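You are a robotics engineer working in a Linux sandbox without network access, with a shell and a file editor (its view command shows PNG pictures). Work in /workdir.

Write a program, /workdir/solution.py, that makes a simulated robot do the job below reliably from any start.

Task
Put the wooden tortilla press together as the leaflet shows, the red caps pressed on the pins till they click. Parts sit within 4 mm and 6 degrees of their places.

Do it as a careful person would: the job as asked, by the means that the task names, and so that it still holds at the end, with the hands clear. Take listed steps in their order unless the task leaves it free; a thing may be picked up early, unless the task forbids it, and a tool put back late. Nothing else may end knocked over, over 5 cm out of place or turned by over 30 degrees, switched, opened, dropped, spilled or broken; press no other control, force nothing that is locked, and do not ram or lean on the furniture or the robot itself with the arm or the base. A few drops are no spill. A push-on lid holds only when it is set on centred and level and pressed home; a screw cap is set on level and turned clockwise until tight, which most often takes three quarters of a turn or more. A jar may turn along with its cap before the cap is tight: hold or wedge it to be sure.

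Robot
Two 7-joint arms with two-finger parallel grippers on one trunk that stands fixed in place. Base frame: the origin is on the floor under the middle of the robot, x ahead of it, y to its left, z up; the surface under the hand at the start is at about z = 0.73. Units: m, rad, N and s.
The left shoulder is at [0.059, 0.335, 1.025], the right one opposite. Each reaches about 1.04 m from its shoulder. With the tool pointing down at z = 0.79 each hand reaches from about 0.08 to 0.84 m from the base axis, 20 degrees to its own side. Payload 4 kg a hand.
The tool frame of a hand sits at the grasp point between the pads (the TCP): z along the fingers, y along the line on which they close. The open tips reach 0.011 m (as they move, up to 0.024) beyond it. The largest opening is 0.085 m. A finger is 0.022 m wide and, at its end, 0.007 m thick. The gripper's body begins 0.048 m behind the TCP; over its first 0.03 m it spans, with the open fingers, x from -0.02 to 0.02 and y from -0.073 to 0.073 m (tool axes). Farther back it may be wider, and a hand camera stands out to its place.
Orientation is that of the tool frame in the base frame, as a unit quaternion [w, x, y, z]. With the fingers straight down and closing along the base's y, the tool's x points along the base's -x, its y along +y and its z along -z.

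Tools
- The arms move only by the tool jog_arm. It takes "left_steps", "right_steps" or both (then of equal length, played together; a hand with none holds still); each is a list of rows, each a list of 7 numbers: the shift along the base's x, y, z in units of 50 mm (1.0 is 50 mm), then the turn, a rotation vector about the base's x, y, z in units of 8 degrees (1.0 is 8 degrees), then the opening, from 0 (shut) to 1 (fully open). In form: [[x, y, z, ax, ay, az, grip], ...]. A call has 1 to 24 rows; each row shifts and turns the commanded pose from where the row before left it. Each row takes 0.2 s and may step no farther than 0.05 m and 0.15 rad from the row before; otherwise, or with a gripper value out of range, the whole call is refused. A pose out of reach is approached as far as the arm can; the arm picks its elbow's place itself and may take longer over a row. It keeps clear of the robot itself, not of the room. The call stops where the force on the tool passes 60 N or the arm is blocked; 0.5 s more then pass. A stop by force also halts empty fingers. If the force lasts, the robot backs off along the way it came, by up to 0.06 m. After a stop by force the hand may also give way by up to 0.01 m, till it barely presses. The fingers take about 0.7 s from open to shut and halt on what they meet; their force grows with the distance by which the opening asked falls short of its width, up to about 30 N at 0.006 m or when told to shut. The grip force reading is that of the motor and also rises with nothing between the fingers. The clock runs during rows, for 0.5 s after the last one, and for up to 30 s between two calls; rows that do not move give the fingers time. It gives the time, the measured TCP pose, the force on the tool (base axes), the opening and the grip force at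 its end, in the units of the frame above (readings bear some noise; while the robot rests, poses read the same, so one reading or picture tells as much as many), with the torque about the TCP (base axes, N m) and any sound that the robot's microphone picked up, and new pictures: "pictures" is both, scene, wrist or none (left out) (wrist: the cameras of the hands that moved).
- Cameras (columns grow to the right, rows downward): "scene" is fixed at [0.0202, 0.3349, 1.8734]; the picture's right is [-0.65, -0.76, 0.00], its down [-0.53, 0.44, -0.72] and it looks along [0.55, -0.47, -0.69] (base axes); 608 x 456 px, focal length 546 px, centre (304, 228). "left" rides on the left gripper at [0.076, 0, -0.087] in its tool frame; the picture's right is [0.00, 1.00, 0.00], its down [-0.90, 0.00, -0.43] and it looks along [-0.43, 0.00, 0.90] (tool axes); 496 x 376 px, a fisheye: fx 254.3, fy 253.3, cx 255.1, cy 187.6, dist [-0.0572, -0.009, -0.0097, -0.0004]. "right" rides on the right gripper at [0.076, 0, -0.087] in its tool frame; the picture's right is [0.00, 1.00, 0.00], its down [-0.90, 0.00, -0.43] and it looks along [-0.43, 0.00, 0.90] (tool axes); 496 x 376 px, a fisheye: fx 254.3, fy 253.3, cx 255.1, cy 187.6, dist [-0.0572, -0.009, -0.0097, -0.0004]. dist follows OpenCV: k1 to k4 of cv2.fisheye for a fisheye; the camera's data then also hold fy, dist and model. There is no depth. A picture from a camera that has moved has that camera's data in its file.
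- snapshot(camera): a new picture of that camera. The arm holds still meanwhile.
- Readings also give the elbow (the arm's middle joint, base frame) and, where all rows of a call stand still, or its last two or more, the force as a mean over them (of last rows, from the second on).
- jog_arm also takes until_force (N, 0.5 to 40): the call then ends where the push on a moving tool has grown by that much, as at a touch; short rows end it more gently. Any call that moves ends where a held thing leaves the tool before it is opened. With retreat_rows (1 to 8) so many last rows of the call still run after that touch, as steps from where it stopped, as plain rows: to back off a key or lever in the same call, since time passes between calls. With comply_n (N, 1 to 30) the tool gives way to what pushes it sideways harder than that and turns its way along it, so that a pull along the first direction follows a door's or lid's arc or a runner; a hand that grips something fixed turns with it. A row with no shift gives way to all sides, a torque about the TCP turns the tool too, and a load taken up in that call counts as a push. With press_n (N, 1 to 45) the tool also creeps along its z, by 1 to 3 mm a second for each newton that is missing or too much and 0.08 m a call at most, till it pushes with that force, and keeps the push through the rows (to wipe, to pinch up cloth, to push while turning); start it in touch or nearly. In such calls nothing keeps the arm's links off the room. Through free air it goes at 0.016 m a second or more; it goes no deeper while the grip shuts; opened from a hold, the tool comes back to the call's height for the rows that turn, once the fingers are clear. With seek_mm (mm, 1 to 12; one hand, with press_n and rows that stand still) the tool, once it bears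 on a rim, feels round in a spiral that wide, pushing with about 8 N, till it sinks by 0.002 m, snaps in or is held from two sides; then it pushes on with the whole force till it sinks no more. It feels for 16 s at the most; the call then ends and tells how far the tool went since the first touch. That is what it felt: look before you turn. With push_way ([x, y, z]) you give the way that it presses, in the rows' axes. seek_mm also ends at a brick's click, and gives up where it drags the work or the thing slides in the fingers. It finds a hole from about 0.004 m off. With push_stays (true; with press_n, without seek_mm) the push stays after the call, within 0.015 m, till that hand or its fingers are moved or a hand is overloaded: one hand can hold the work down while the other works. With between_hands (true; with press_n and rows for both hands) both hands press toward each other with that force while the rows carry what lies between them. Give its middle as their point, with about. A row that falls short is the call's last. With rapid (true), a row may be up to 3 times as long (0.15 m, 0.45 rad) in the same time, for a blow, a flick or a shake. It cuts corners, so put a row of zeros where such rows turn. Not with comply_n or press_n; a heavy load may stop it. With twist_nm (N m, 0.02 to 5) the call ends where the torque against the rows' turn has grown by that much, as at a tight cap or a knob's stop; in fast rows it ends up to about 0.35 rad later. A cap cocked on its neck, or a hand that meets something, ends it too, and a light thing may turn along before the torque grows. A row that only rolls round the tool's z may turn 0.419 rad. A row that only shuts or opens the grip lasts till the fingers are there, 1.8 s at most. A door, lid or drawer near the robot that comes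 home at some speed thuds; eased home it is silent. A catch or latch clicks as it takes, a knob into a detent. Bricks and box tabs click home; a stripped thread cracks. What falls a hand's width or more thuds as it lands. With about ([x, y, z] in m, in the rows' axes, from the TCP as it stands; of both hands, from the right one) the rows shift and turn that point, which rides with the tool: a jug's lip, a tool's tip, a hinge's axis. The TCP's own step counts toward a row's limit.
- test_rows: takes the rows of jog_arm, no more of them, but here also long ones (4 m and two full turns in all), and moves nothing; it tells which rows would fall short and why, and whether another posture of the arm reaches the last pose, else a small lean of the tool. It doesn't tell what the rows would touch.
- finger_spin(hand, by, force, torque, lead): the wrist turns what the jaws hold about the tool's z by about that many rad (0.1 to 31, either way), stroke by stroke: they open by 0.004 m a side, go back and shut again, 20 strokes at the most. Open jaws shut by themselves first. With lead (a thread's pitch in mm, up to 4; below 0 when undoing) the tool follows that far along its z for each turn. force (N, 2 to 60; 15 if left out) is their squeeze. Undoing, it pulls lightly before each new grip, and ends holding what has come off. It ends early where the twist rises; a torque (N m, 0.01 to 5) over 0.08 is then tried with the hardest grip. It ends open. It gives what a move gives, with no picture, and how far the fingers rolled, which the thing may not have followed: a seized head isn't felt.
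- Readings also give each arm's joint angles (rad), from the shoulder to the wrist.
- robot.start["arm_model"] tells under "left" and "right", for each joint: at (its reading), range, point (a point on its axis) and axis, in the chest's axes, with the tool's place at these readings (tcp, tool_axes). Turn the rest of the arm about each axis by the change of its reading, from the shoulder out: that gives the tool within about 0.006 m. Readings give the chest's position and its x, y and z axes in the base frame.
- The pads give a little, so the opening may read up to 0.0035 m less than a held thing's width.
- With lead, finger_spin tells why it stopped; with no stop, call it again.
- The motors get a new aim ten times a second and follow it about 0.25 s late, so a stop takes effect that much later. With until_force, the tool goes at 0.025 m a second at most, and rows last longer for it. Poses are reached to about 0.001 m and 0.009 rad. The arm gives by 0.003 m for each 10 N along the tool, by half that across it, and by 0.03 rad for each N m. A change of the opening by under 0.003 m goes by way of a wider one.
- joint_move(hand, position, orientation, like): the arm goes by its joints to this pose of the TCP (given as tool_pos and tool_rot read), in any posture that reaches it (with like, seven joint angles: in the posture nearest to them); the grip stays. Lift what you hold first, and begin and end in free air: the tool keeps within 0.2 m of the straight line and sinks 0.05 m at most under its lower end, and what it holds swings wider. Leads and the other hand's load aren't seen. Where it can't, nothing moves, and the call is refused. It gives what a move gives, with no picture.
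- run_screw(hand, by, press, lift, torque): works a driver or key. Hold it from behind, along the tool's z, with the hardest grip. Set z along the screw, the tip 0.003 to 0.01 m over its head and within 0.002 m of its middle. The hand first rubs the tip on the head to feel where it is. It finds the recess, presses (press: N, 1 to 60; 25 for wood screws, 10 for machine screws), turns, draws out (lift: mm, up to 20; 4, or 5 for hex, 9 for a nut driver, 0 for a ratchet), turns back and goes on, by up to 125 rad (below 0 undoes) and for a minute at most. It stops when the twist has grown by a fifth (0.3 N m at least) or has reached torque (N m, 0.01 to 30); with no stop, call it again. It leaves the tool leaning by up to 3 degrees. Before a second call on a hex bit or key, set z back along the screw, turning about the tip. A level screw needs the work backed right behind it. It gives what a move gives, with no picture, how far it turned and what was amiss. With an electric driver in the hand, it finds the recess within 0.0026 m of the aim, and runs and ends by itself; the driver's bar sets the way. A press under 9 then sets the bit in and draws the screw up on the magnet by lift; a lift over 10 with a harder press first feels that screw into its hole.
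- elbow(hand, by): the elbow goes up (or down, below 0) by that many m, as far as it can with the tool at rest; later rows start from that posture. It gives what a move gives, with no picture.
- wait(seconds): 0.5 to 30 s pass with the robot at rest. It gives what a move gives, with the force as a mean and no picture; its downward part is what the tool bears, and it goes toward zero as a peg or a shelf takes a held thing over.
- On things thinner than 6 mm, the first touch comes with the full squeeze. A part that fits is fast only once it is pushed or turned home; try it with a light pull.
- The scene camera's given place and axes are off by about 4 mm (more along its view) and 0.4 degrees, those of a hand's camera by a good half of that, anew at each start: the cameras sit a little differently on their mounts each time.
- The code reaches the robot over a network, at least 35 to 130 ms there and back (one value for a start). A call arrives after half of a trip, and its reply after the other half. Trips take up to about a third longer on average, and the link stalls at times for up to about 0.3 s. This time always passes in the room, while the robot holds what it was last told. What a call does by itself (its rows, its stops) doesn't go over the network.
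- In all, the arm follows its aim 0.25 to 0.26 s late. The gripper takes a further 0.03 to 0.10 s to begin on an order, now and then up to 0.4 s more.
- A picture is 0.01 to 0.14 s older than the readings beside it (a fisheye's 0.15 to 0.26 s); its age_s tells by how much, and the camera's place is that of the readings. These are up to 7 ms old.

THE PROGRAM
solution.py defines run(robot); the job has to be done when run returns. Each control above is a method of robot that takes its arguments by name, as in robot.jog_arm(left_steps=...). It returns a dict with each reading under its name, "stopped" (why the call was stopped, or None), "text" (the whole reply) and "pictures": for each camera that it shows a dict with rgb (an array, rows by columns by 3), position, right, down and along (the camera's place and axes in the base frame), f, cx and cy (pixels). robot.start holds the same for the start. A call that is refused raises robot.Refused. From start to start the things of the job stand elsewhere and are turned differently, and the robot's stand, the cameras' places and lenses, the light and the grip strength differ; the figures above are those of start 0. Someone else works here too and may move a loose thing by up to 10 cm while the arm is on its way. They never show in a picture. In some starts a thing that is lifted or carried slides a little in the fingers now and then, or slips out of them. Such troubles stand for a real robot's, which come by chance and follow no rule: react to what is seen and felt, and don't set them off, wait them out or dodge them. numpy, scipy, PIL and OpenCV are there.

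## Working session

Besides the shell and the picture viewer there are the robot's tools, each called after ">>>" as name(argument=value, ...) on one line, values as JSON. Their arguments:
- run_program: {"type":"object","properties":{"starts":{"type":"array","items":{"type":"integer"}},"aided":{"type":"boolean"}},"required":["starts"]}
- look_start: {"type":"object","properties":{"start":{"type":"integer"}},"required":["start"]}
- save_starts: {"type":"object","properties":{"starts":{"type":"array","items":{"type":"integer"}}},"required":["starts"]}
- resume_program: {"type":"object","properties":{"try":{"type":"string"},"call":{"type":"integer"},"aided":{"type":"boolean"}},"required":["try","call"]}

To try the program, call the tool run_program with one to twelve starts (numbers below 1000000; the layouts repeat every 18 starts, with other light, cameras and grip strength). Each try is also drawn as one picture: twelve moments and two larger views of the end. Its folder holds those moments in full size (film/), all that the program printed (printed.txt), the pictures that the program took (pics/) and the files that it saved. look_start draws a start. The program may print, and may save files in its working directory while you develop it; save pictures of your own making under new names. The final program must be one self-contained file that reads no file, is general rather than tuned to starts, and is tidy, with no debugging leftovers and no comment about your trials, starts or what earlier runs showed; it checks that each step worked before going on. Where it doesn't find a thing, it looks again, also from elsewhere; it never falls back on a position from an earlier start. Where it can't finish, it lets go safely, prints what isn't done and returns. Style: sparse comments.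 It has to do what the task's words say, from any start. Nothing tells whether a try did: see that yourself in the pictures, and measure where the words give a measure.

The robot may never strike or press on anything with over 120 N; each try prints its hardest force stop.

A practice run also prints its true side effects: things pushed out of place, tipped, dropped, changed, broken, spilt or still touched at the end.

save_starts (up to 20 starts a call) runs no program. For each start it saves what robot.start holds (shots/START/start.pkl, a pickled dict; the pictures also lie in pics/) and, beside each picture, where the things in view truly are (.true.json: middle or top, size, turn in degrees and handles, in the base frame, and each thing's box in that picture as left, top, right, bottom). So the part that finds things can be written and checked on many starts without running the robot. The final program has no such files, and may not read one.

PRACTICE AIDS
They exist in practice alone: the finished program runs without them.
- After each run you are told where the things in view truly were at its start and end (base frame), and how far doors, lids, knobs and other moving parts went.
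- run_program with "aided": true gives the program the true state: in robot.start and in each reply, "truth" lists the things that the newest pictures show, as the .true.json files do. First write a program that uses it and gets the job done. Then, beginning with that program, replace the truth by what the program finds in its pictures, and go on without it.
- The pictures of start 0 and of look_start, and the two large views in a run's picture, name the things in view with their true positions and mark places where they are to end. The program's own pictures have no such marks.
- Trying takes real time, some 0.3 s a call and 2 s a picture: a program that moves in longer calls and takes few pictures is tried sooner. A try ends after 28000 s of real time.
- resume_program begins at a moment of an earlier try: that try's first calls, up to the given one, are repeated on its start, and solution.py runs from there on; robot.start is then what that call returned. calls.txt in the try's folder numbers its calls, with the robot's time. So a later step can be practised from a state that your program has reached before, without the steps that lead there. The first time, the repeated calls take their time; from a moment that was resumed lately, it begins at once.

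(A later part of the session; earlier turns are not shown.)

```bash
cd /workdir; ls; wc -l src/* dev/*; cat dev/build.sh
```

```text
dev
pics
runs
shots
solution.py
src
start0
   250 src/a_geo.py
   333 src/b_see.py
   178 src/c_arm.py
   357 src/d_job.py
   180 src/e_run.py
   302 src/f_run.py
     5 dev/build.sh
     2 dev/c1.pkl
    28 dev/c1.py
    23 dev/c2.py
     2 dev/c2fix.pkl
     1 dev/c2free.pkl
    15 dev/c3.py
    13 dev/c4.py
     1 dev/c5.pkl
    23 dev/c5.py
    16 dev/c6.py
    22 dev/c7.py
   156 dev/calfit.py
    34 dev/cam.py
    86 dev/devlog.py
    59 dev/dry.py
    22 dev/dry2.py
    12 dev/e1.py
    45 dev/e2.py
    30 dev/e3.py
    30 dev/e4.py
    14 dev/e5.py
    18 dev/e6.py
    29 dev/e7.py
    48 dev/e8.py
     6 dev/ecommon.py
    68 dev/lib.py
     2 dev/mk.sh
    12 dev/mont.py
    21 dev/orth.py
    28 dev/p1.py
    17 dev/p2.py
    24 dev/r1.py
    13 dev/r2.py
    13 dev/r3.py
    16 dev/r4.py
    14 dev/r5.py
    12 dev/r6.py
     9 dev/r7.py
    17 dev/r8.py
    21 dev/r9.py
    28 dev/resume.py
     9 dev/sheet.py
    30 dev/t1.py
    23 dev/t2.py
    16 dev/t3.py
    13 dev/t4.py
    42 dev/x_seek.py
    49 dev/x_wig.py
    86 dev/xlib.py
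  2923 total
#!/bin/bash
# build.sh dev|final
cd /workdir/src
if [ "$1" = final ]; then cat ?_*.py | grep -v '#D$' > ../solution.py; else cat ?_*.py ../dev/devlog.py > ../solution.py; fi
python -m py_compile ../solution.py && wc -l ../solution.py; rm -rf ../__pycache__
```

```bash
cd /workdir; cat src/a_geo.py
```

```text
"""Assembles the tortilla press. Lengths are in mm, poses are 4x4 matrices in the robot's base frame."""
import itertools
from collections import namedtuple
from contextlib import suppress
from functools import lru_cache

import cv2
import numpy as np
from numpy.linalg import inv, norm
from scipy.linalg import eigvalsh
from scipy.spatial.transform import Rotation

X, Y, Z = np.eye(3)
SIDE = {'left': 1, 'right': -1}
OTHER = {'left': 'right', 'right': 'left'}
rng = np.random.default_rng(0)


class Trouble(Exception):
    pass


class NoWay(Trouble):
    pass


# ---------------------------------------------------------------- geometry

def frame(p=(0, 0, 0), R=np.eye(3)):
    T = np.eye(4)
    T[:3, :3], T[:3, 3] = R, p
    return T


def shift(*p):
    return frame(p if len(p) == 3 else p[0])


def turn(axis, degrees):
    return frame(R=Rotation.from_rotvec(np.radians(degrees) * axis).as_matrix())


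def apply(T, P):
    return P @ np.swapaxes(T[..., :3, :3], -1, -2) + (T[..., None, :3, 3] if T.ndim > 2 else T[:3, 3])


def unit(v):
    return v / (norm(v, axis=-1, keepdims=True) + 1e-12)


def twist(v):
    """Pose from a shift and a rotation vector in degrees; also for stacks."""
    T = np.tile(np.eye(4), v.shape[:-1] + (1, 1))
    T[..., :3, :3], T[..., :3, 3] = Rotation.from_rotvec(np.radians(v[..., 3:])).as_matrix(), v[..., :3]
    return T


def untwist(T):
    return np.r_[T[:3, 3], np.degrees(Rotation.from_matrix(T[:3, :3]).as_rotvec())]


def angle(a, b):
    return np.degrees(np.arccos(np.clip(unit(a) @ unit(b), -1, 1)))


class Shape:
    """A union of boxes and rods (round about their own x), each given as (frame, half sizes, is a rod)."""

    def __init__(self, solids=()):
        self.solids = list(solids)
        self.frames = np.array([s[0] for s in self.solids]).reshape(-1, 4, 4)
        self.half = np.array([s[1] for s in self.solids]).reshape(-1, 3)
        self.round = np.array([s[2] for s in self.solids], bool)

    def at(self, T):
        return Shape(zip(T @ self.frames, self.half, self.round))

    def __add__(self, other):
        return Shape(self.solids + other.solids)

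    def local(self, P):
        R = self.frames[:, :3, :3]
        flat = P @ R.transpose(1, 0, 2).reshape(3, -1)
        return flat.reshape(len(P), len(R), 3) - np.einsum('bi,bij->bj', self.frames[:, :3, 3], R)

    def distances(self, P):
        L = self.local(P)
        q = np.abs(L) - self.half
        q[:, self.round, 1] = norm(L[:, self.round, 1:], axis=2) - self.half[self.round, 1]
        q[:, self.round, 2] = -1e3
        return norm(np.maximum(q, 0), axis=2) + np.minimum(q.max(2), 0)

    def hides(self, P, eye):
        start = self.local(P)
        way = unit(self.local(eye[None]) - start) + 1e-9
        half = np.maximum(self.half - 0.25, 0)
        a, b = (-half - start) / way, (half - start) / way
        near, far = np.minimum(a, b).max(2), np.maximum(a, b).min(2)
        s, w = start[..., 1:], way[..., 1:]
        ww, sw = (w * w).sum(2), (s * w).sum(2)
        root = np.sqrt(np.maximum(sw * sw - ww * ((s * s).sum(2) - half[:, 1] ** 2), 0))
        near = np.where(self.round, np.maximum(near, (-sw - root) / ww), near)
        far = np.where(self.round, np.minimum(far, (-sw + root) / ww), far)
        return ((far > np.maximum(near, 0.8)) & (near < norm(P - eye, axis=1)[:, None])).any(1)

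    def skins(self, step):
        out = []
        for T, half, is_rod in self.solids:
            xs, ys, zs = (np.linspace(-h, h, int(2 * h / step) + 2) for h in half)
            if is_rod:
                a = np.linspace(0, 2 * np.pi, 4 * int(1.6 * half[1] / step + 3), endpoint=False)
                P = np.array([(x, half[1] * np.cos(b), half[1] * np.sin(b)) for x in xs for b in a])
            else:
                P = np.array(list(itertools.product(xs, ys, zs)))
                P = P[(np.abs(P) > half - 1e-6).any(1)]
            out.append(apply(T, P))
        return out


def box(x0, x1, y0, y1, z0, z1):
    lo, hi = np.array([x0, y0, z0]), np.array([x1, y1, z1])
    return shift((lo + hi) / 2), np.abs(hi - lo) / 2, False


def rod(a, b, radius):
    a, b = np.array(a, float), np.array(b, float)
    x = unit(b - a)
    y = unit(np.cross(np.eye(3)[np.argmin(np.abs(x))], x))
    return frame((a + b) / 2, np.c_[x, y, np.cross(x, y)]), np.array([norm(b - a) / 2, radius, radius]), True


def ring(centre, axis, radius):
    return rod(centre, centre + 0.01 * axis, radius)


class Model:
    """What a part looks like: its solids, the rings drawn on them (holes), its colour and its middle."""

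    def __init__(self, colour, middle, solids, rings=()):
        self.colour, self.middle, self.shape = colour, np.array(middle, float), Shape(solids)
        self.finish = 'matt' if colour == 'steel' else 'plain'
        self.skin = np.concatenate(self.shape.skins(9))
        self.step = np.clip(norm(np.ptp(self.skin, axis=0)) / 60, 1.5, 4)
        rows = []
        for i, (T, half, is_rod) in enumerate(solids + list(rings)):
            P, along = self.rims(half) if is_rod else self.ridges(half)
            P = apply(T, P)
            keep = self.bare(P, i) if i < len(solids) else np.ones(len(P), bool)
            rows.append(np.c_[P, along @ T[:3, :3].T][keep])
        self.creases = np.concatenate(rows)
        P = rng.uniform(self.skin.min(0), self.skin.max(0), (20000, 3))
        P = P[self.shape.distances(P).min(1) < -1]
        for T, half, _ in rings:
            if half[1] > 20:
                P = P[norm(P[:, :2] - T[:2, 3], axis=1) > half[1] + 10]
        chosen, gap = [], norm(P - self.middle, axis=1)
        for _ in range(60):
            chosen.append(P[gap.argmax()])
            gap = np.minimum(gap, norm(P - chosen[-1], axis=1))
        self.filling = np.array(chosen)

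    def bare(self, P, i):
        return (np.delete(self.shape.distances(P), i, 1) > 0.4).all(1)

    def spread(self, half):
        n = int((2 * half - 3) / self.step)
        return (np.arange(n) - (n - 1) / 2) * self.step

    def ridges(self, half):
        rows = [(np.roll((t, u * half[k - 2], v * half[k - 1]), k), np.eye(3)[k])
                for k in range(3) for u in (-1, 1) for v in (-1, 1) for t in self.spread(half[k])]
        return (np.array(a) for a in zip(*rows))

    def rims(self, half):
        a = np.linspace(0, 2 * np.pi, int(6.3 * half[1] / self.step) + 4, endpoint=False)
        ends = (-half[0], half[0]) if half[0] > 0.1 else (0,)
        rows = [((x, half[1] * np.cos(b), half[1] * np.sin(b)), (0, -np.sin(b), np.cos(b))) for x in ends for b in a]
        return (np.array(a) for a in zip(*rows))

    def edges(self, T, eye):
        """Points and directions, in the part's frame, of the edges that show from the eye."""
        eye, rows = apply(inv(T), eye), [self.creases]
        for i, (F, half, is_rod) in enumerate(self.shape.solids):
            e = (eye - F[:3, 3]) @ F[:3, :3]
            if is_rod and norm(e[1:]) > half[1]:
                for a in np.arctan2(e[2], e[1]) + np.array([-1, 1]) * np.arccos(half[1] / norm(e[1:])):
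                    P = apply(F, np.outer(self.spread(half[0]), X) + half[1] * (np.cos(a) * Y + np.sin(a) * Z))
                    rows.append(np.c_[P, np.tile(F[:3, 0], (len(P), 1))][self.bare(P, i)])
        rows = np.concatenate(rows)
        return rows[~self.shape.hides(rows[:, :3], eye)]


# Base: x toward the low fork, y toward the pins' heads. Lid and lever lie along their x; pin and cap
# have their origin at the head's inner face and at the mouth, with x toward the tip and the closed end.
LOW, TALL = np.array([115, 0, 45.3]), np.array([-115, 0, 94.3])


def fork(hinge, back):
    x, _, z = hinge
    solids = [box(np.sign(x) * 132.9, np.sign(x) * 139.4, -29.7, 29.7, 26.9, back),
              box(np.sign(x) * 84.5, np.sign(x) * 139.4, -29.7, 29.7, 4.3, 26.9)]
    for s in (-1, 1):
        solids += [rod((x, s * 14.8, z), (x, s * 30, z), 16.4), box(x - 16.1, x + 16.1, s * 14.8, s * 30, 26.9, z - 9)]
    return solids


MODELS = {
    'base': Model('wood', (0, 0, 30),
                  [box(-84.5, 84.5, -84.5, 84.5, 4.3, 26.9), box(-131.1, -98.9, -14.8, 14.8, 26.9, 77.9)]
                  + fork(LOW, 48.7) + fork(TALL, 98),
                  [ring(28.1 * Z, Z, 70)] + [ring(h + s * Y, Y, 4.5) for h in (LOW, TALL) for s in (-30, 30)]),
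    'lid': Model('wood', (20, 0, 17),
                 [box(-77.5, 77.5, -77.5, 77.5, 0, 18.5), box(-59.5, 77.5, -13.7, 13.7, 18.5, 33.1),
                  box(77.5, 108.6, -13.7, 13.7, 2.8, 33.1), rod((114.7, -13.7, 17.1), (114.7, 13.7, 17.1), 16.5),
                  rod((0, 0, 33.1), (0, 0, 43), 4), rod((30, 0, 33.1), (30, 0, 43), 4)],
                 [ring(np.array([114.7, s, 17.1]), Y, 4.5) for s in (-13.7, 13.7)]),
    'lever': Model('dark', (115, 0, 0),
                   [rod((0, -13.8, 0), (0, 13.8, 0), 16.4), box(10, 164.2, -13.8, 13.8, -10.8, 10.8),
                    box(164.2, 249, -13.4, 13.4, -7.6, 7.6)],
                   [ring(s * Y, Y, 4.5) for s in (-13.8, 13.8)]),
    'saddle': Model('black', (0, 0, 0), [box(-27.8, 27.8, -13.7, 13.7, -9.9, 9.9)],
                    [ring(np.array([x, 0, z]), Z, 4.6) for x in (-15, 15) for z in (-9.9, 9.9)]),
    'pin': Model('steel', (15, 0, 0), [rod(-23.7 * X, -0.3 * X, 10.8), rod(-0.3 * X, 73 * X, 3.9)]),
    'cap': Model('red', (12, 0, 0), [rod(0.3 * X, 23.7 * X, 10.8)], [ring(0.3 * X, X, 4.2)]),
}
CAMERA = frame((75.7, 0, -87), np.array([[0, -0.9019, -0.432], [1, 0, 0], [0, -0.432, 0.9019]]))
TIP = 24


@lru_cache(None)
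def gripper(width):
    """The fingers (first six solids) and their links at an opening in whole mm, in the tool frame."""
    y, ahead = width / 2, np.sqrt(57.1 ** 2 - (width / 2 - 4.9) ** 2) - 43.5
    knuckle = np.arctan2(43.5 + ahead, y - 4.9) - 0.97
    elbow = np.array([30.6 + 31.7 * np.cos(knuckle), -83.5 + 31.7 * np.sin(knuckle)])
    solids = []
    for s in (-1, 1):
        solids += [box(-11, 11, s * y, s * (y + 7), ahead - 26.5, ahead + 11),
                   box(-7.5, 7.5, s * (y + 7), s * (y + 15), ahead - 30, ahead - 4),
                   box(-13, 13, s * (y + 3), s * (y + 28), ahead - 44, ahead - 28)]
    for s in (-1, 1):
        for a, b, depth in ((elbow, (y + 25.7, ahead - 40), 14), ((12.7, -77), (y + 7.8, ahead - 34), 20),
                            ((30.6, -83.5), elbow, 14)):
            a, b = np.r_[0, s * a[0], a[1]], np.r_[0, s * b[0], b[1]]
            z = unit(b - a)
            solids.append((frame((a + b) / 2, np.c_[X, np.cross(z, X), z]),
                           np.array([depth, 7.5, norm(b - a) / 2 + 6]), False))
    return Shape(solids + [box(-30, 30, -40, 40, -100, -63)])
```

```bash
cd /workdir; cat src/b_see.py
```

```text
# ---------------------------------------------------------------- seeing

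def ramp(v, zero, one):
    return np.clip((v - zero) / (one - zero), 0, 1)


class View:
    """A hand camera's picture with its colour and edge maps. mounts[hand] is the camera in the tool frame."""

    def __init__(self, picture, hand, tool, mounts, fingers):
        self.lens, self.hand, self.tool, self.mounts, self.fingers = picture, hand, tool, mounts, fingers
        rgb = cv2.GaussianBlur(picture['rgb'].astype(np.float32), (0, 0), 0.6) + 2
        light = rgb.mean(2)
        grey = (np.ptp(rgb, axis=2) < 0.25 * light) & (light > 60)
        grey[0, 0] = True
        rgb /= np.median(rgb[grey & (light >= np.percentile(light[grey], 70))], 0)
        r, g, b = rgb.transpose(2, 0, 1)
        self.features = {'plain': 200 * np.dstack([rgb.mean(2), 1.5 * (r - g), g - b])}
        self.features['matt'] = matt = self.features['plain'].copy()
        matt[..., 0] = cv2.morphologyEx(matt[..., 0], cv2.MORPH_OPEN, cv2.getStructuringElement(cv2.MORPH_ELLIPSE, (5, 5)))
        self.colours = self.classify(np.log(rgb.mean(2)), np.log(r / g), np.log(g / b))
        rows, cols = np.indices(light.shape)
        self.inside = np.hypot(cols - picture['cx'], rows - picture['cy']) < 0.93 * picture['f']
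        self.inside[:4] = self.inside[-4:] = self.inside[:, :4] = self.inside[:, -4:] = False
        self.open = self.inside & ~self.outline(fingers, 3)
        self.edge_gaps = {finish: self.chamfer(f) for finish, f in self.features.items()}

    @staticmethod
    def classify(light, red, yellow):
        brown = ramp(red, 0.10, 0.18) * ramp(red, 0.65, 0.52)
        pale = ramp(yellow - 0.85 * red, -0.06, 0.03)
        grey = ramp(red, 0.18, 0.10)
        level = np.clip(255 + 100 * (light - 0.3), 0, 255).astype(np.uint8)
        relief = cv2.GaussianBlur(np.abs(level - cv2.medianBlur(level, 41).astype(np.float32)), (0, 0), 1)
        return {'wood': brown * pale, 'dark': brown * (1 - pale) * ramp(light, -0.6, -0.8),
                'black': grey * ramp(light, -0.85, -1.1), 'red': ramp(red, 0.5, 0.65),
                'steel': grey * ramp(light, -1.2, -0.9) * ramp(relief, 3, 12)}

    @staticmethod
    def chamfer(features):
        """Distance to the nearest edge, for eight directions of the edge's normal."""
        gx, gy = (cv2.Sobel(features, cv2.CV_32F, *d) for d in ((1, 0), (0, 1)))
        xx, yy, xy = (gx * gx).sum(2), (gy * gy).sum(2), (gx * gy).sum(2)
        way, size = 0.5 * np.arctan2(2 * xy, xx - yy), np.sqrt(xx + yy)
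        edge = cv2.Canny((size * np.cos(way)).astype(np.int16), (size * np.sin(way)).astype(np.int16),
                         20, 36, L2gradient=True) > 0
        return np.stack([cv2.distanceTransform(
            (~(edge & (np.cos(2 * (way - k * np.pi / 8)) > 0.72))).astype(np.uint8), cv2.DIST_L2, 3) for k in range(8)])

    @property
    def pose(self):
        return self.tool @ self.mounts[self.hand]

    @property
    def eye(self):
        return self.pose[:3, 3]

    def bend(self, theta):
        return theta * np.polyval(np.r_[self.lens['dist'][::-1], 1], theta * theta)

    def project(self, P):
        T, c = self.pose, self.lens
        Q = (P - T[:3, 3]) @ T[:3, :3]
        r = np.hypot(Q[..., 0], Q[..., 1]) + 1e-9
        scale = self.bend(np.minimum(np.arctan2(r, Q[..., 2]), 1.3)) / r
        return Q[..., :2] * scale[..., None] * (c['f'], c['fy']) + (c['cx'], c['cy'])

    def rays(self, uv):
        c = self.lens
        q = (uv - (c['cx'], c['cy'])) / (c['f'], c['fy'])
        table = np.linspace(0, 1.3, 200)
        theta = np.interp(norm(q, axis=1), self.bend(table), table)
        return np.c_[unit(q) * np.sin(theta)[:, None], np.cos(theta)] @ self.pose[:3, :3].T

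    def pixels(self, uv):
        rows, cols = self.inside.shape
        return (np.clip(uv[..., 1] + 0.5, 0, rows - 1).astype(int), np.clip(uv[..., 0] + 0.5, 0, cols - 1).astype(int))

    def outline(self, shape, grow):
        mask = np.zeros(self.inside.shape, np.uint8)
        for P in shape.skins(20):
            P = P[unit(P - self.eye) @ self.pose[:3, 2] > 0.25]
            if len(P):
                cv2.fillConvexPoly(mask, cv2.convexHull(self.project(P).round().astype(np.int32)), 1)
        return cv2.dilate(mask, np.ones((2 * grow + 1,) * 2, np.uint8)) > 0

    def evidence(self, colour, known):
        """For each pixel, how much it speaks for (+) or against (-) a further thing of that colour."""
        mine = self.colours[colour]
        cover = np.max([m for c, m in self.colours.items() if c != 'steel'], 0)
        gain = np.ones_like(mine)
        for model, T in known:
            if model.colour == colour or {model.colour, colour} == {'wood', 'dark'}:
                gain[self.outline(model.shape.at(T), 2)] = 0.25 if model.colour == colour else 0.7
        return (mine * gain - (1 - mine) * (1 - 0.7 * cover)) * self.open

    def glints(self, T, others):
        """For the places in view along a pin's shaft, whether a bright line runs between darker flanks."""
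        P = apply(T, np.outer(np.arange(6, 70, 4), X))
        P = P[self.open[self.pixels(self.project(P))] & ~others.hides(P, self.eye)]
        across = unit(np.cross(T[:3, 0], P - self.eye))
        cut = self.features['plain'][self.pixels(self.project(P + np.multiply.outer(np.linspace(-3.6, 3.6, 15), across)))][..., 0]
        flanks = np.maximum(np.minimum.accumulate(cut), np.minimum.accumulate(cut[::-1])[::-1])
        return ramp((cut / flanks).max(0), 1.05, 1.25)

    def visible(self, model, T, others):
        """Edge points of a part at T that this view shows, in the part's frame, with their image normals."""
        rows = model.edges(T, self.eye)
        P, along = apply(T, rows[:, :3]), rows[:, 3:] @ T[:3, :3].T
        uv = self.project(P)
        d = self.project(P + 0.5 * along) - uv
        normal = unit(d)[:, ::-1] * (-1, 1)
        keep = self.inside[self.pixels(uv)] & (norm(d, axis=1) * norm(P - self.eye, axis=1) > 45)
        screen = self.fingers + others
        side = unit(np.cross(along, P - self.eye))
        for offset in (-1.2, 1.2):
            if keep.any():
                keep[keep] = ~screen.hides((P + offset * side + 2 * unit(self.eye - P))[keep], self.eye)
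        return rows[keep, :3], normal[keep]

    @staticmethod
    def nearest_edges(features, uv, normal, reach):
        """Offset along each normal to the likeliest edge, and that edge's strength."""
        t = np.arange(-reach - 1, reach + 1.01, 0.5)
        q = (uv[:, None] + t[:, None] * normal[:, None]).astype(np.float32)
        v = cv2.remap(features, q[..., 0], q[..., 1], cv2.INTER_CUBIC)
        g, t = norm(v[:, 2:] - v[:, :-2], axis=2), t[1:-1]
        peak = (g[:, 1:-1] >= g[:, 2:]) & (g[:, 1:-1] > g[:, :-2])
        k = np.argmax(peak * np.sqrt(g[:, 1:-1]) * np.exp(-0.5 * (t[1:-1] / reach) ** 2), 1) + 1
        i = np.arange(len(k))
        a, b, c = g[i, k - 1], g[i, k], g[i, k + 1]
        return t[k] + np.clip(0.25 * (a - c) / (a - 2 * b + c - 1e-6), -0.5, 0.5), b * peak[i, k - 1]

    def constraints(self, model, T, others, reach):
        """Edge points in the world, their misfits in px, the misfits' gradients and weights."""
        P, normal = self.visible(model, T, others)
        if not len(P):
            return P, np.zeros(0), P, np.zeros(0)
        P = apply(T, P)
        uv = self.project(P)
        offset, strength = self.nearest_edges(self.features[model.finish], uv, normal, reach)
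        slope = np.stack([((self.project(P + 0.1 * e) - uv) * normal).sum(1) * 10 for e in np.eye(3)], 1)
        return P, offset, slope, ramp(strength, 2.5, 14)


def jacobian(P, slope, F):
    """Change of the misfits with a twist in the axes of F and about its origin."""
    return np.c_[slope @ F[:3, :3], np.radians(np.cross(P - F[:3, 3], slope) @ F[:3, :3])]


def robust_step(J, offset, weight, reach, sigma, drift):
    step = np.zeros(J.shape[1])
    for _ in range(6):
        w = weight / (1 + ((offset - J @ step) / max(0.4, reach / 4)) ** 2)
        step = np.linalg.solve(J.T * w @ J + np.diag(sigma ** -2.0), J.T @ (w * offset) - drift / sigma ** 2)
    return step


class Fit:
    """A part's pose refined on the edges in some views. sigma says how far it may stray, in the given axes.
    Each view may also be off by a small shift of its own, mostly along its line of sight."""

    def __init__(self, model, T, views, others, sigma, axes=None):
        self.model, self.views, self.others, self.sigma = model, views, others, np.array(sigma, float)
        self.F = frame(apply(T, model.middle)) if axes is None else axes
        self.first, self.drift = T, np.zeros(6 + 3 * len(views))
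        self.sights = [rod(v.eye, self.F[:3, 3], 0)[0][:3, :3] for v in views]
        doubts = np.outer([0.15 + 0.0025 * norm(v.eye - self.F[:3, 3]) for v in views], (4, 1, 1))
        self.sweep()
        for reach in (3, 2, 1.5):
            rows = []
            for k, v in enumerate(views):
                P, offset, slope, weight = v.constraints(model, self.shift(k) @ self.pose, others, reach)
                J = np.zeros((len(P), len(self.drift)))
                J[:, :6], J[:, 6 + 3 * k:9 + 3 * k] = jacobian(P, slope, self.F), slope @ self.sights[k]
                rows.append((J, offset, weight))
            self.drift += robust_step(*map(np.concatenate, zip(*rows)), reach, np.r_[sigma, doubts.ravel()], self.drift)
        self.rate()

    @property
    def pose(self):
        return self.moved(self.drift[:6])

    def shift(self, k):
        return shift(self.sights[k] @ self.drift[6 + 3 * k:9 + 3 * k])

    def moved(self, v):
        return self.F @ twist(v) @ inv(self.F) @ self.first

    def sweep(self):
        """Random search that needs no point-to-edge pairing, so that grain and glints do not mislead it."""
        seen = []
        for v in self.views:
            P, normal = v.visible(self.model, self.first, self.others)
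            pick = rng.permutation(len(P))[:140]
            seen.append((v, P[pick], np.round(np.arctan2(*normal[pick].T[::-1]) * 8 / np.pi).astype(int) % 8))
        spread, best = np.diag(self.sigma ** 2), np.zeros((1, 6))
        for blur in (4, 3, 2, 1.5, 1.2):
            tries = np.r_[best, best[rng.integers(len(best), size=250)] + rng.multivariate_normal(np.zeros(6), spread, 250)]
            poses = self.moved(tries)
            score = -0.3 * ((tries / self.sigma) ** 2).sum(1)
            for v, P, bins in seen:
                gaps = v.edge_gaps[self.model.finish][(bins, *v.pixels(v.project(apply(poses, P))))]
                score += np.exp(-0.5 * (gaps / blur) ** 2).sum(1)
            best = tries[np.argsort(-score)[:12]]
            spread = 0.5 * np.cov(best.T) + 0.1 * spread
        self.drift[:6] = best[0]

    def rate(self):
        """The share of the edges in view that the pictures confirm: in all, in each view, and in the
        direction that is worst off; and the share of the part that shows its colour."""
        hits, ways, shades = [], [], []
        for k, v in enumerate(self.views):
            T = self.shift(k) @ self.pose
            _, offset, slope, weight = v.constraints(self.model, T, self.others, 1.5)
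            hits.append(weight ** 0.5 * ramp(np.abs(offset), 1.3, 0.7))
            ways.append(unit(slope)[:, :2])
            P = apply(T, self.model.filling)
            at = v.pixels(v.project(P))
            shades.append(v.glints(T, self.others) if self.model.colour == 'steel' else
                          v.colours[self.model.colour][at][v.open[at] & ~self.others.hides(P, v.eye)])
        self.each = [h.sum() / (len(h) + 2) for h in hits]
        hits, ways, shades = map(np.concatenate, (hits, ways, shades))
        self.count, self.edges = len(hits), hits.sum() / (len(hits) + 5)
        self.worst = eigvalsh(ways.T * hits @ ways + 0.5 * np.eye(2), ways.T @ ways + np.eye(2))[0]
        self.colour = (shades.sum() + 1) / (len(shades) + 2)


def mouth_first(T, views):
    """A cap's pose, turned end for end if the views show its hole at the other end."""
    circle = 7.5 * np.array([(0, np.cos(a), np.sin(a)) for a in np.arange(8) * np.pi / 4])
    vote = 0
    for v in views:
        for x, sign in ((0.3, 1), (23.7, -1)):
            P = apply(T, np.r_[0.2 * circle, circle] + x * X)
            facing, at = -sign * T[:3, 0] @ unit(v.eye - P[0]), v.pixels(v.project(P))
            if facing > 0.3 and v.open[at].all():
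                red = v.lens['rgb'][at][:, 0] + 3.0
                vote += sign * facing * (0.75 - min(np.median(red[:8]) / np.median(red[8:]), 1))
    return T if vote >= 0 else T @ shift(24 * X) @ turn(Z, 180)


# The ways a part can lie: its tilt, and the height of its origin over what it lies on.
LYING = {'base': [(np.eye(4), 0)], 'lid': [(np.eye(4), 0)], 'lever': [(np.eye(4), 20), (turn(Y, 1.5), 16)],
         'saddle': [(np.eye(4), 10)] * 3 + [(turn(X, 90), 14), (turn(Y, 90), 28)],
         'pin': [(np.eye(4), 20), (turn(Y, 5.5), 10)],
         'cap': [(np.eye(4), 20), (np.eye(4), 11), (turn(Y, 90), 24), (turn(Y, -90), 0)]}


def distinct(model, poses, count, gap):
    marks = apply(poses, model.middle + np.outer((-1, 1), X) * np.ptp(model.skin[:, 0]) / 2)
    kept, alive = [], np.ones(len(poses), bool)
    while alive.any() and len(kept) < count:
        kept.append(alive.argmax())
        alive &= norm(marks - marks[kept[-1]], axis=2).max(1) > gap
    return poses[kept]


def probes(kind, bare):
    """Points that should show the part's colour (+) and points that should not (-)."""
    model = MODELS[kind]
    circle = np.array([(np.cos(a), np.sin(a), 0) for a in np.arange(12) * np.pi / 6])
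    if kind == 'base':
        off = 45 * circle[:12 * bare] + 28 * Z
    else:
        size = np.ptp(model.skin, axis=0)
        off = (model.skin.min(0) + size / 2) + circle / np.abs(circle).max(1, keepdims=True) * (size / 2 + 20)
    return np.r_[model.filling, off], np.r_[np.ones(len(model.filling)), -np.ones(len(off))]


def guesses(kind, views, known, floor, within, rise, bare=True):
    """Poses at which a part would cover pixels of its colour in all views, the best first."""
    model, (points, signs) = MODELS[kind], probes(kind, bare)
    maps = [cv2.GaussianBlur(v.evidence(model.colour, known), (0, 0), 1.3) for v in views]
    size = np.ptp(model.skin[:, 0])
    seeds = []
    for v, m in zip(views, maps):
        spots = np.argwhere(m > 0.2)
        if not len(spots):
            continue
        n = 60000 // len(views)
        way = v.rays(spots[rng.integers(len(spots), size=n), ::-1].astype(float))
        mode = rng.integers(len(LYING[kind]), size=n)
        tilts, heights = (np.array(a)[mode] for a in zip(*LYING[kind]))
        raised = rng.uniform(size=n) * (rng.uniform(size=n) < 0.6) * (rise > 0)
        spin, lean = np.zeros((2, n, 6))
        spin[:, 5], lean[:, 3:5] = rng.uniform(0, 360, n), rng.normal(0, 12, (n, 2)) * (raised > 0)[:, None]
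        T = twist(lean) @ twist(spin) @ tilts
        anchor = np.einsum('nij,nj->ni', T[:, :3, :3], model.filling[rng.integers(len(model.filling), size=n)])
        far = (floor + heights + raised * rise + anchor[:, 2] - v.eye[2]) / np.minimum(way[:, 2], -0.05)
        T[:, :3, 3] = v.eye + way * far[:, None] - anchor
        seeds.append(T[within(apply(T, model.middle[None])[:, 0])][:20000 // len(views)])
    if not sum(map(len, seeds)):
        return []

    def score(poses, every=1):
        P = apply(poses, points[::every]).astype(np.float32)
        return sum(m[v.pixels(v.project(P))] @ signs[::every] for v, m in zip(views, maps))

    poses = np.concatenate(seeds)
    poses = poses[np.argsort(-score(poses, 3))[:2000]]
    poses = distinct(model, poses[np.argsort(-score(poses))], 24, size / 4)
    step = np.r_[[size / 30 + 2] * 2, 4, 1.5, 1.5, 5] * ((1, 1, 1.5, 3, 3, 1) if rise else 1)
    for k in range(7):
        centres = twist(np.c_[apply(poses, model.middle[None])[:, 0], np.zeros((len(poses), 3))])[:, None]
        moves = rng.normal(size=(len(poses), 50, 6)) * step * 0.75 ** k
        moves[:, 0] = 0
        tries = centres @ twist(moves.reshape(-1, 6)).reshape(len(poses), 50, 4, 4) @ inv(centres) @ poses[:, None]
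        scores = score(tries.reshape(-1, 4, 4)).reshape(len(poses), 50)
        poses, scores = tries[np.arange(len(poses)), scores.argmax(1)], scores.max(1)
    return distinct(model, poses[np.argsort(-scores)], 14 if kind == 'pin' or rise else 6, size / 8)


def calibrate(views, T, others, mounts, nominal):
    """Refines the base's pose together with how both cameras sit on their hands."""
    model, hands = MODELS['base'], list(mounts)
    sigma = np.r_[[30] * 3, [10] * 3, ([2, 2, 3] + [0.3] * 3) * 2]
    for reach in (7, 5, 3, 2, 1.5, 1.5):
        F, rows = frame(apply(T, model.middle)), []
        for v in views:
            P, offset, slope, weight = v.constraints(model, T, others, reach)
            J = np.zeros((len(P), 18))
            k = 6 + 6 * hands.index(v.hand)
            J[:, :6], J[:, k:k + 6] = jacobian(P, slope, F), -jacobian(P, slope, v.pose)
            rows.append((J, offset, weight))
        drift = np.r_[np.zeros(6), np.concatenate([untwist(inv(nominal[h]) @ mounts[h]) for h in hands])]
        step = robust_step(*map(np.concatenate, zip(*rows)), reach, sigma, drift)
        T = F @ twist(step[:6]) @ inv(F) @ T
        for h, v in zip(hands, step[6:].reshape(2, 6)):
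            mounts[h] = mounts[h] @ twist(v)
    return T
```

```bash
cd /workdir; cat src/c_arm.py
```

```text
# ---------------------------------------------------------------- moving

UPPER, FORE, HAND = 420.8, 314.3, 309.5
DOWN = turn(X, 180)


def shoulder(hand):
    return np.array([60, 330 * SIDE[hand], 1025.0])


def posture(hand, T):
    """Joint angles, elbow and wrist that reach tool poses with the elbow up; nan where they are too far."""
    top, wrist = shoulder(hand), T[..., :3, 3] - HAND * T[..., :3, 2]
    span = norm(wrist - top, axis=-1, keepdims=True)
    span = np.where((250 < span) & (span < UPPER + FORE), span, np.nan)
    way = (wrist - top) / span
    along = (UPPER ** 2 + span ** 2 - FORE ** 2) / (2 * span)
    elbow = top + along * way + np.sqrt(UPPER ** 2 - along ** 2) * unit(Z - way * way[..., 2:])
    x, y, z = np.moveaxis([(elbow - top) / UPPER, (wrist - elbow) / FORE, T[..., :3, 2], -T[..., :3, 0]], -1, 0)
    q = []
    for k in range(3):
        a = np.arctan2(y[k], x[k]) if k else np.arctan2(way[..., 1], way[..., 0])
        x, y = x * np.cos(a) + y * np.sin(a), y * np.cos(a) - x * np.sin(a)
        b = np.arctan2(x[k], z[k])
        x, z = x * np.cos(b) - z * np.sin(b), x * np.sin(b) + z * np.cos(b)
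        q += [a, b]
    return np.stack(q + [np.arctan2(y[3], x[3])], -1), elbow, wrist


def strain(hand, T):
    """How awkward tool poses are; infinite where the arm cannot work."""
    elbow, twisted, wrist, roll = np.moveaxis(np.abs(posture(hand, T)[0][..., 3:]), -1, 0)
    lean = np.degrees(np.arccos(np.clip(-T[..., 2, 2], -1, 1)))
    cost = 2 * np.maximum(0.8 - elbow, 0) + np.maximum(roll - 2.4, 0) + np.maximum(0.7 - wrist, 0) + (lean / 45) ** 2
    fine = (0.4 < elbow) & (elbow < 2.3) & (0.35 < wrist) & (wrist < 1.92) & (roll < 2.85) & (twisted < 1.9) & (lean < 68)
    return np.where(fine, cost, np.inf)


@lru_cache(None)
def hand_balls(width):
    """The hand with its camera and wrist as rows of (x, y, z, radius) in the tool frame."""
    solids = gripper(width).solids
    groups = ((Shape(solids[0:6:3]), 5, 0), (Shape(solids[1:6:3]), 10, 1), (Shape(solids[2:6:3] + solids[6:]), 22, 3))
    balls = [np.c_[P, np.full(len(P), r)] for shape, step, r in groups for P in shape.skins(step)]
    return np.concatenate(balls + [[(0, 0, -z, 48) for z in range(120, 340, 30)], [(72, 0, -105, 32), (55, 0, -140, 38)]])


def arm_shape(hand, T, width, elbow=None):
    wrist = T[:3, 3] - HAND * T[:3, 2]
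    elbow = posture(hand, T)[1] if elbow is None else elbow
    bulk = Shape([rod(-90 * Z, -360 * Z, 58), box(30, 110, -35, 35, -175, -80)])
    return (gripper(width) + bulk).at(T) + Shape([rod(shoulder(hand), elbow, 65), rod(elbow, wrist, 62)])


def between(A, B, long_way=False):
    """The poses from A to B as a function of the share done, and the way's length in full rows."""
    def parts(T):
        axis = np.cross(-Z, T[:3, 2])
        lean = unit(axis) * angle(-Z, T[:3, 2])
        x = T[:3, 0] @ twist(np.r_[0, 0, 0, lean])[:3, :3]
        return np.r_[T[:3, 3], lean[:2], np.degrees(np.arctan2(x[1], x[0]))]

    a = parts(A)
    d = parts(B) - a
    d[5] = (d[5] + 180) % 360 - 180
    d[5] -= 360 * np.sign(d[5]) * long_way

    def pose_at(s):
        v = a + s * d
        return twist(np.r_[v[:5], 0]) @ turn(Z, v[5]) @ DOWN

    return pose_at, max(norm(d[:3]) / 45, norm(d[3:]) / 6.5)


class Arms:
    def __init__(self, robot):
        self.robot, self.now, self.heard = robot, robot.start, ''
        self.aim = {h: self.pose(h) for h in SIDE}
        self.grip = {h: min(self.width(h), 85) for h in SIDE}
        self.load = dict.fromkeys(SIDE)
        self.nominal = {h: inv(self.pose(h)) @ self.camera(robot.start['pictures'][h]) for h in SIDE}
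        self.mounts = dict(self.nominal)

    @staticmethod
    def camera(picture):
        R = np.array([picture['right'], picture['down'], picture['along']]).T
        return frame(1000 * np.array(picture['position']), Rotation.from_matrix(R).as_matrix())

    def pose(self, hand):
        w, x, y, z = self.now[hand + '_tool_rot']
        return frame(1000 * np.array(self.now[hand + '_tool_pos']), Rotation.from_quat([x, y, z, w]).as_matrix())

    def width(self, hand):
        return int(np.clip(round(1000 * self.now[hand + '_grip_width']), 0, 85))

    def force(self, hand):
        return np.array(self.now[hand + '_wrist_force'])

    def clicked(self):
        return 'snap' in self.heard or 'click' in self.heard

    def roll(self, hand):
        return SIDE[hand] * self.now[hand + '_joint angles'][6]

    def elbow(self, hand):
        return 1000 * np.array(self.now[hand + '_elbow'])

    def shape(self, hand):
        return arm_shape(hand, self.pose(hand), self.width(hand), self.elbow(hand))

    def view(self, hand, picture=None):
        picture = picture or self.robot.snapshot(camera=hand)['pictures'][hand]
        fingers = gripper(self.width(hand)).at(self.pose(hand)) + self.shape(OTHER[hand])
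        return View(picture, hand, self.pose(hand), self.mounts, fingers)

    def jog(self, hand, rows, **options):
        """Runs rows and returns why they were stopped, if they were."""
        try:
            self.now = self.robot.jog_arm(**{hand + '_steps': [[*map(float, row), self.grip[hand] / 85] for row in rows]},
                                          pictures='none', **options)
        except self.robot.Refused as why:
            raise Trouble(f'a move was refused: {why}')
        self.heard += ' '.join(line for line in self.now['text'].split('\n') if line.startswith('heard'))
        stopped = self.now['stopped'] or ''
        self.aim[hand] = self.pose(hand)
        if self.load[hand] and ('left the tool' in stopped or self.width(hand) < self.load[hand] - 5):
            self.load[hand] = None
            raise Trouble('it slipped out of the fingers')
        return stopped

    def play(self, hand, poses, touch=None, trim=0.6):
        """Goes through up to 24 poses. True if a touch of that many newtons ended the move."""
        rows = [np.r_[(B - A)[:3, 3] / 50, untwist(B @ inv(A))[3:] / 8] for A, B in zip([self.aim[hand]] + poses, poses)]
        stopped = self.jog(hand, rows, **({'until_force': touch} if touch else {}))
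        if touch and 'as much as was asked' in stopped:
            return True
        error = untwist(inv(poses[-1]) @ self.pose(hand))
        if stopped or norm(error[:3]) > 10 or norm(error[3:]) > 4:
            raise Trouble(f'the {hand} arm was held up: {stopped}')
        # The arm sags a little under a load; going on from near the measured pose makes up for it.
        self.aim[hand] = poses[-1] @ twist(error * trim)
        return False

    def feel(self, hand, way, force):
        """Presses lightly along a way, feels round for the opening and goes on into it."""
        self.jog(hand, np.zeros((3, 6)), press_n=force, seek_mm=4, push_way=way.tolist())

    def set_grip(self, hand, width):
        self.grip[hand], self.load[hand] = width, None
        self.play(hand, [self.aim[hand]] * 3, trim=0)

    def glide(self, hand, goal, long_way=False):
        """A smooth move in free air; long turns are split so that the elbow can be put back up."""
        pose_at, length = between(self.aim[hand], goal, long_way)
        pieces = int(length / 13) + 1
        s = np.linspace(0, 1, int(1.5 * length / pieces) + 4)[1:]
        for k in range(pieces):
            self.play(hand, [pose_at((k + t) / pieces) for t in s * s * (3 - 2 * s)])
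            if norm(posture(hand, self.pose(hand))[1] - self.elbow(hand)) > 70:
                self.now = self.robot.elbow(hand=hand, by=0.2)

    def settle(self, hand, goal):
        for _ in range(2):
            error = untwist(inv(goal) @ self.pose(hand))
            if norm(error[:3]) < 1.1 and norm(error[3:]) < 0.5:
                return
            self.glide(hand, goal)

    def creep(self, hand, goal, touch, pace=4):
        """A slow straight move, of so many mm a row, that ends at a touch."""
        pose_at, length = between(self.aim[hand], goal)
        rows = int(max(norm(goal[:3, 3] - self.aim[hand][:3, 3]) / pace, 2 * length)) + 1
        for shares in np.array_split(np.linspace(0, 1, rows + 1)[1:], rows // 24 + 1):
            if self.play(hand, [pose_at(s) for s in shares], touch):
                return True
        return False
```

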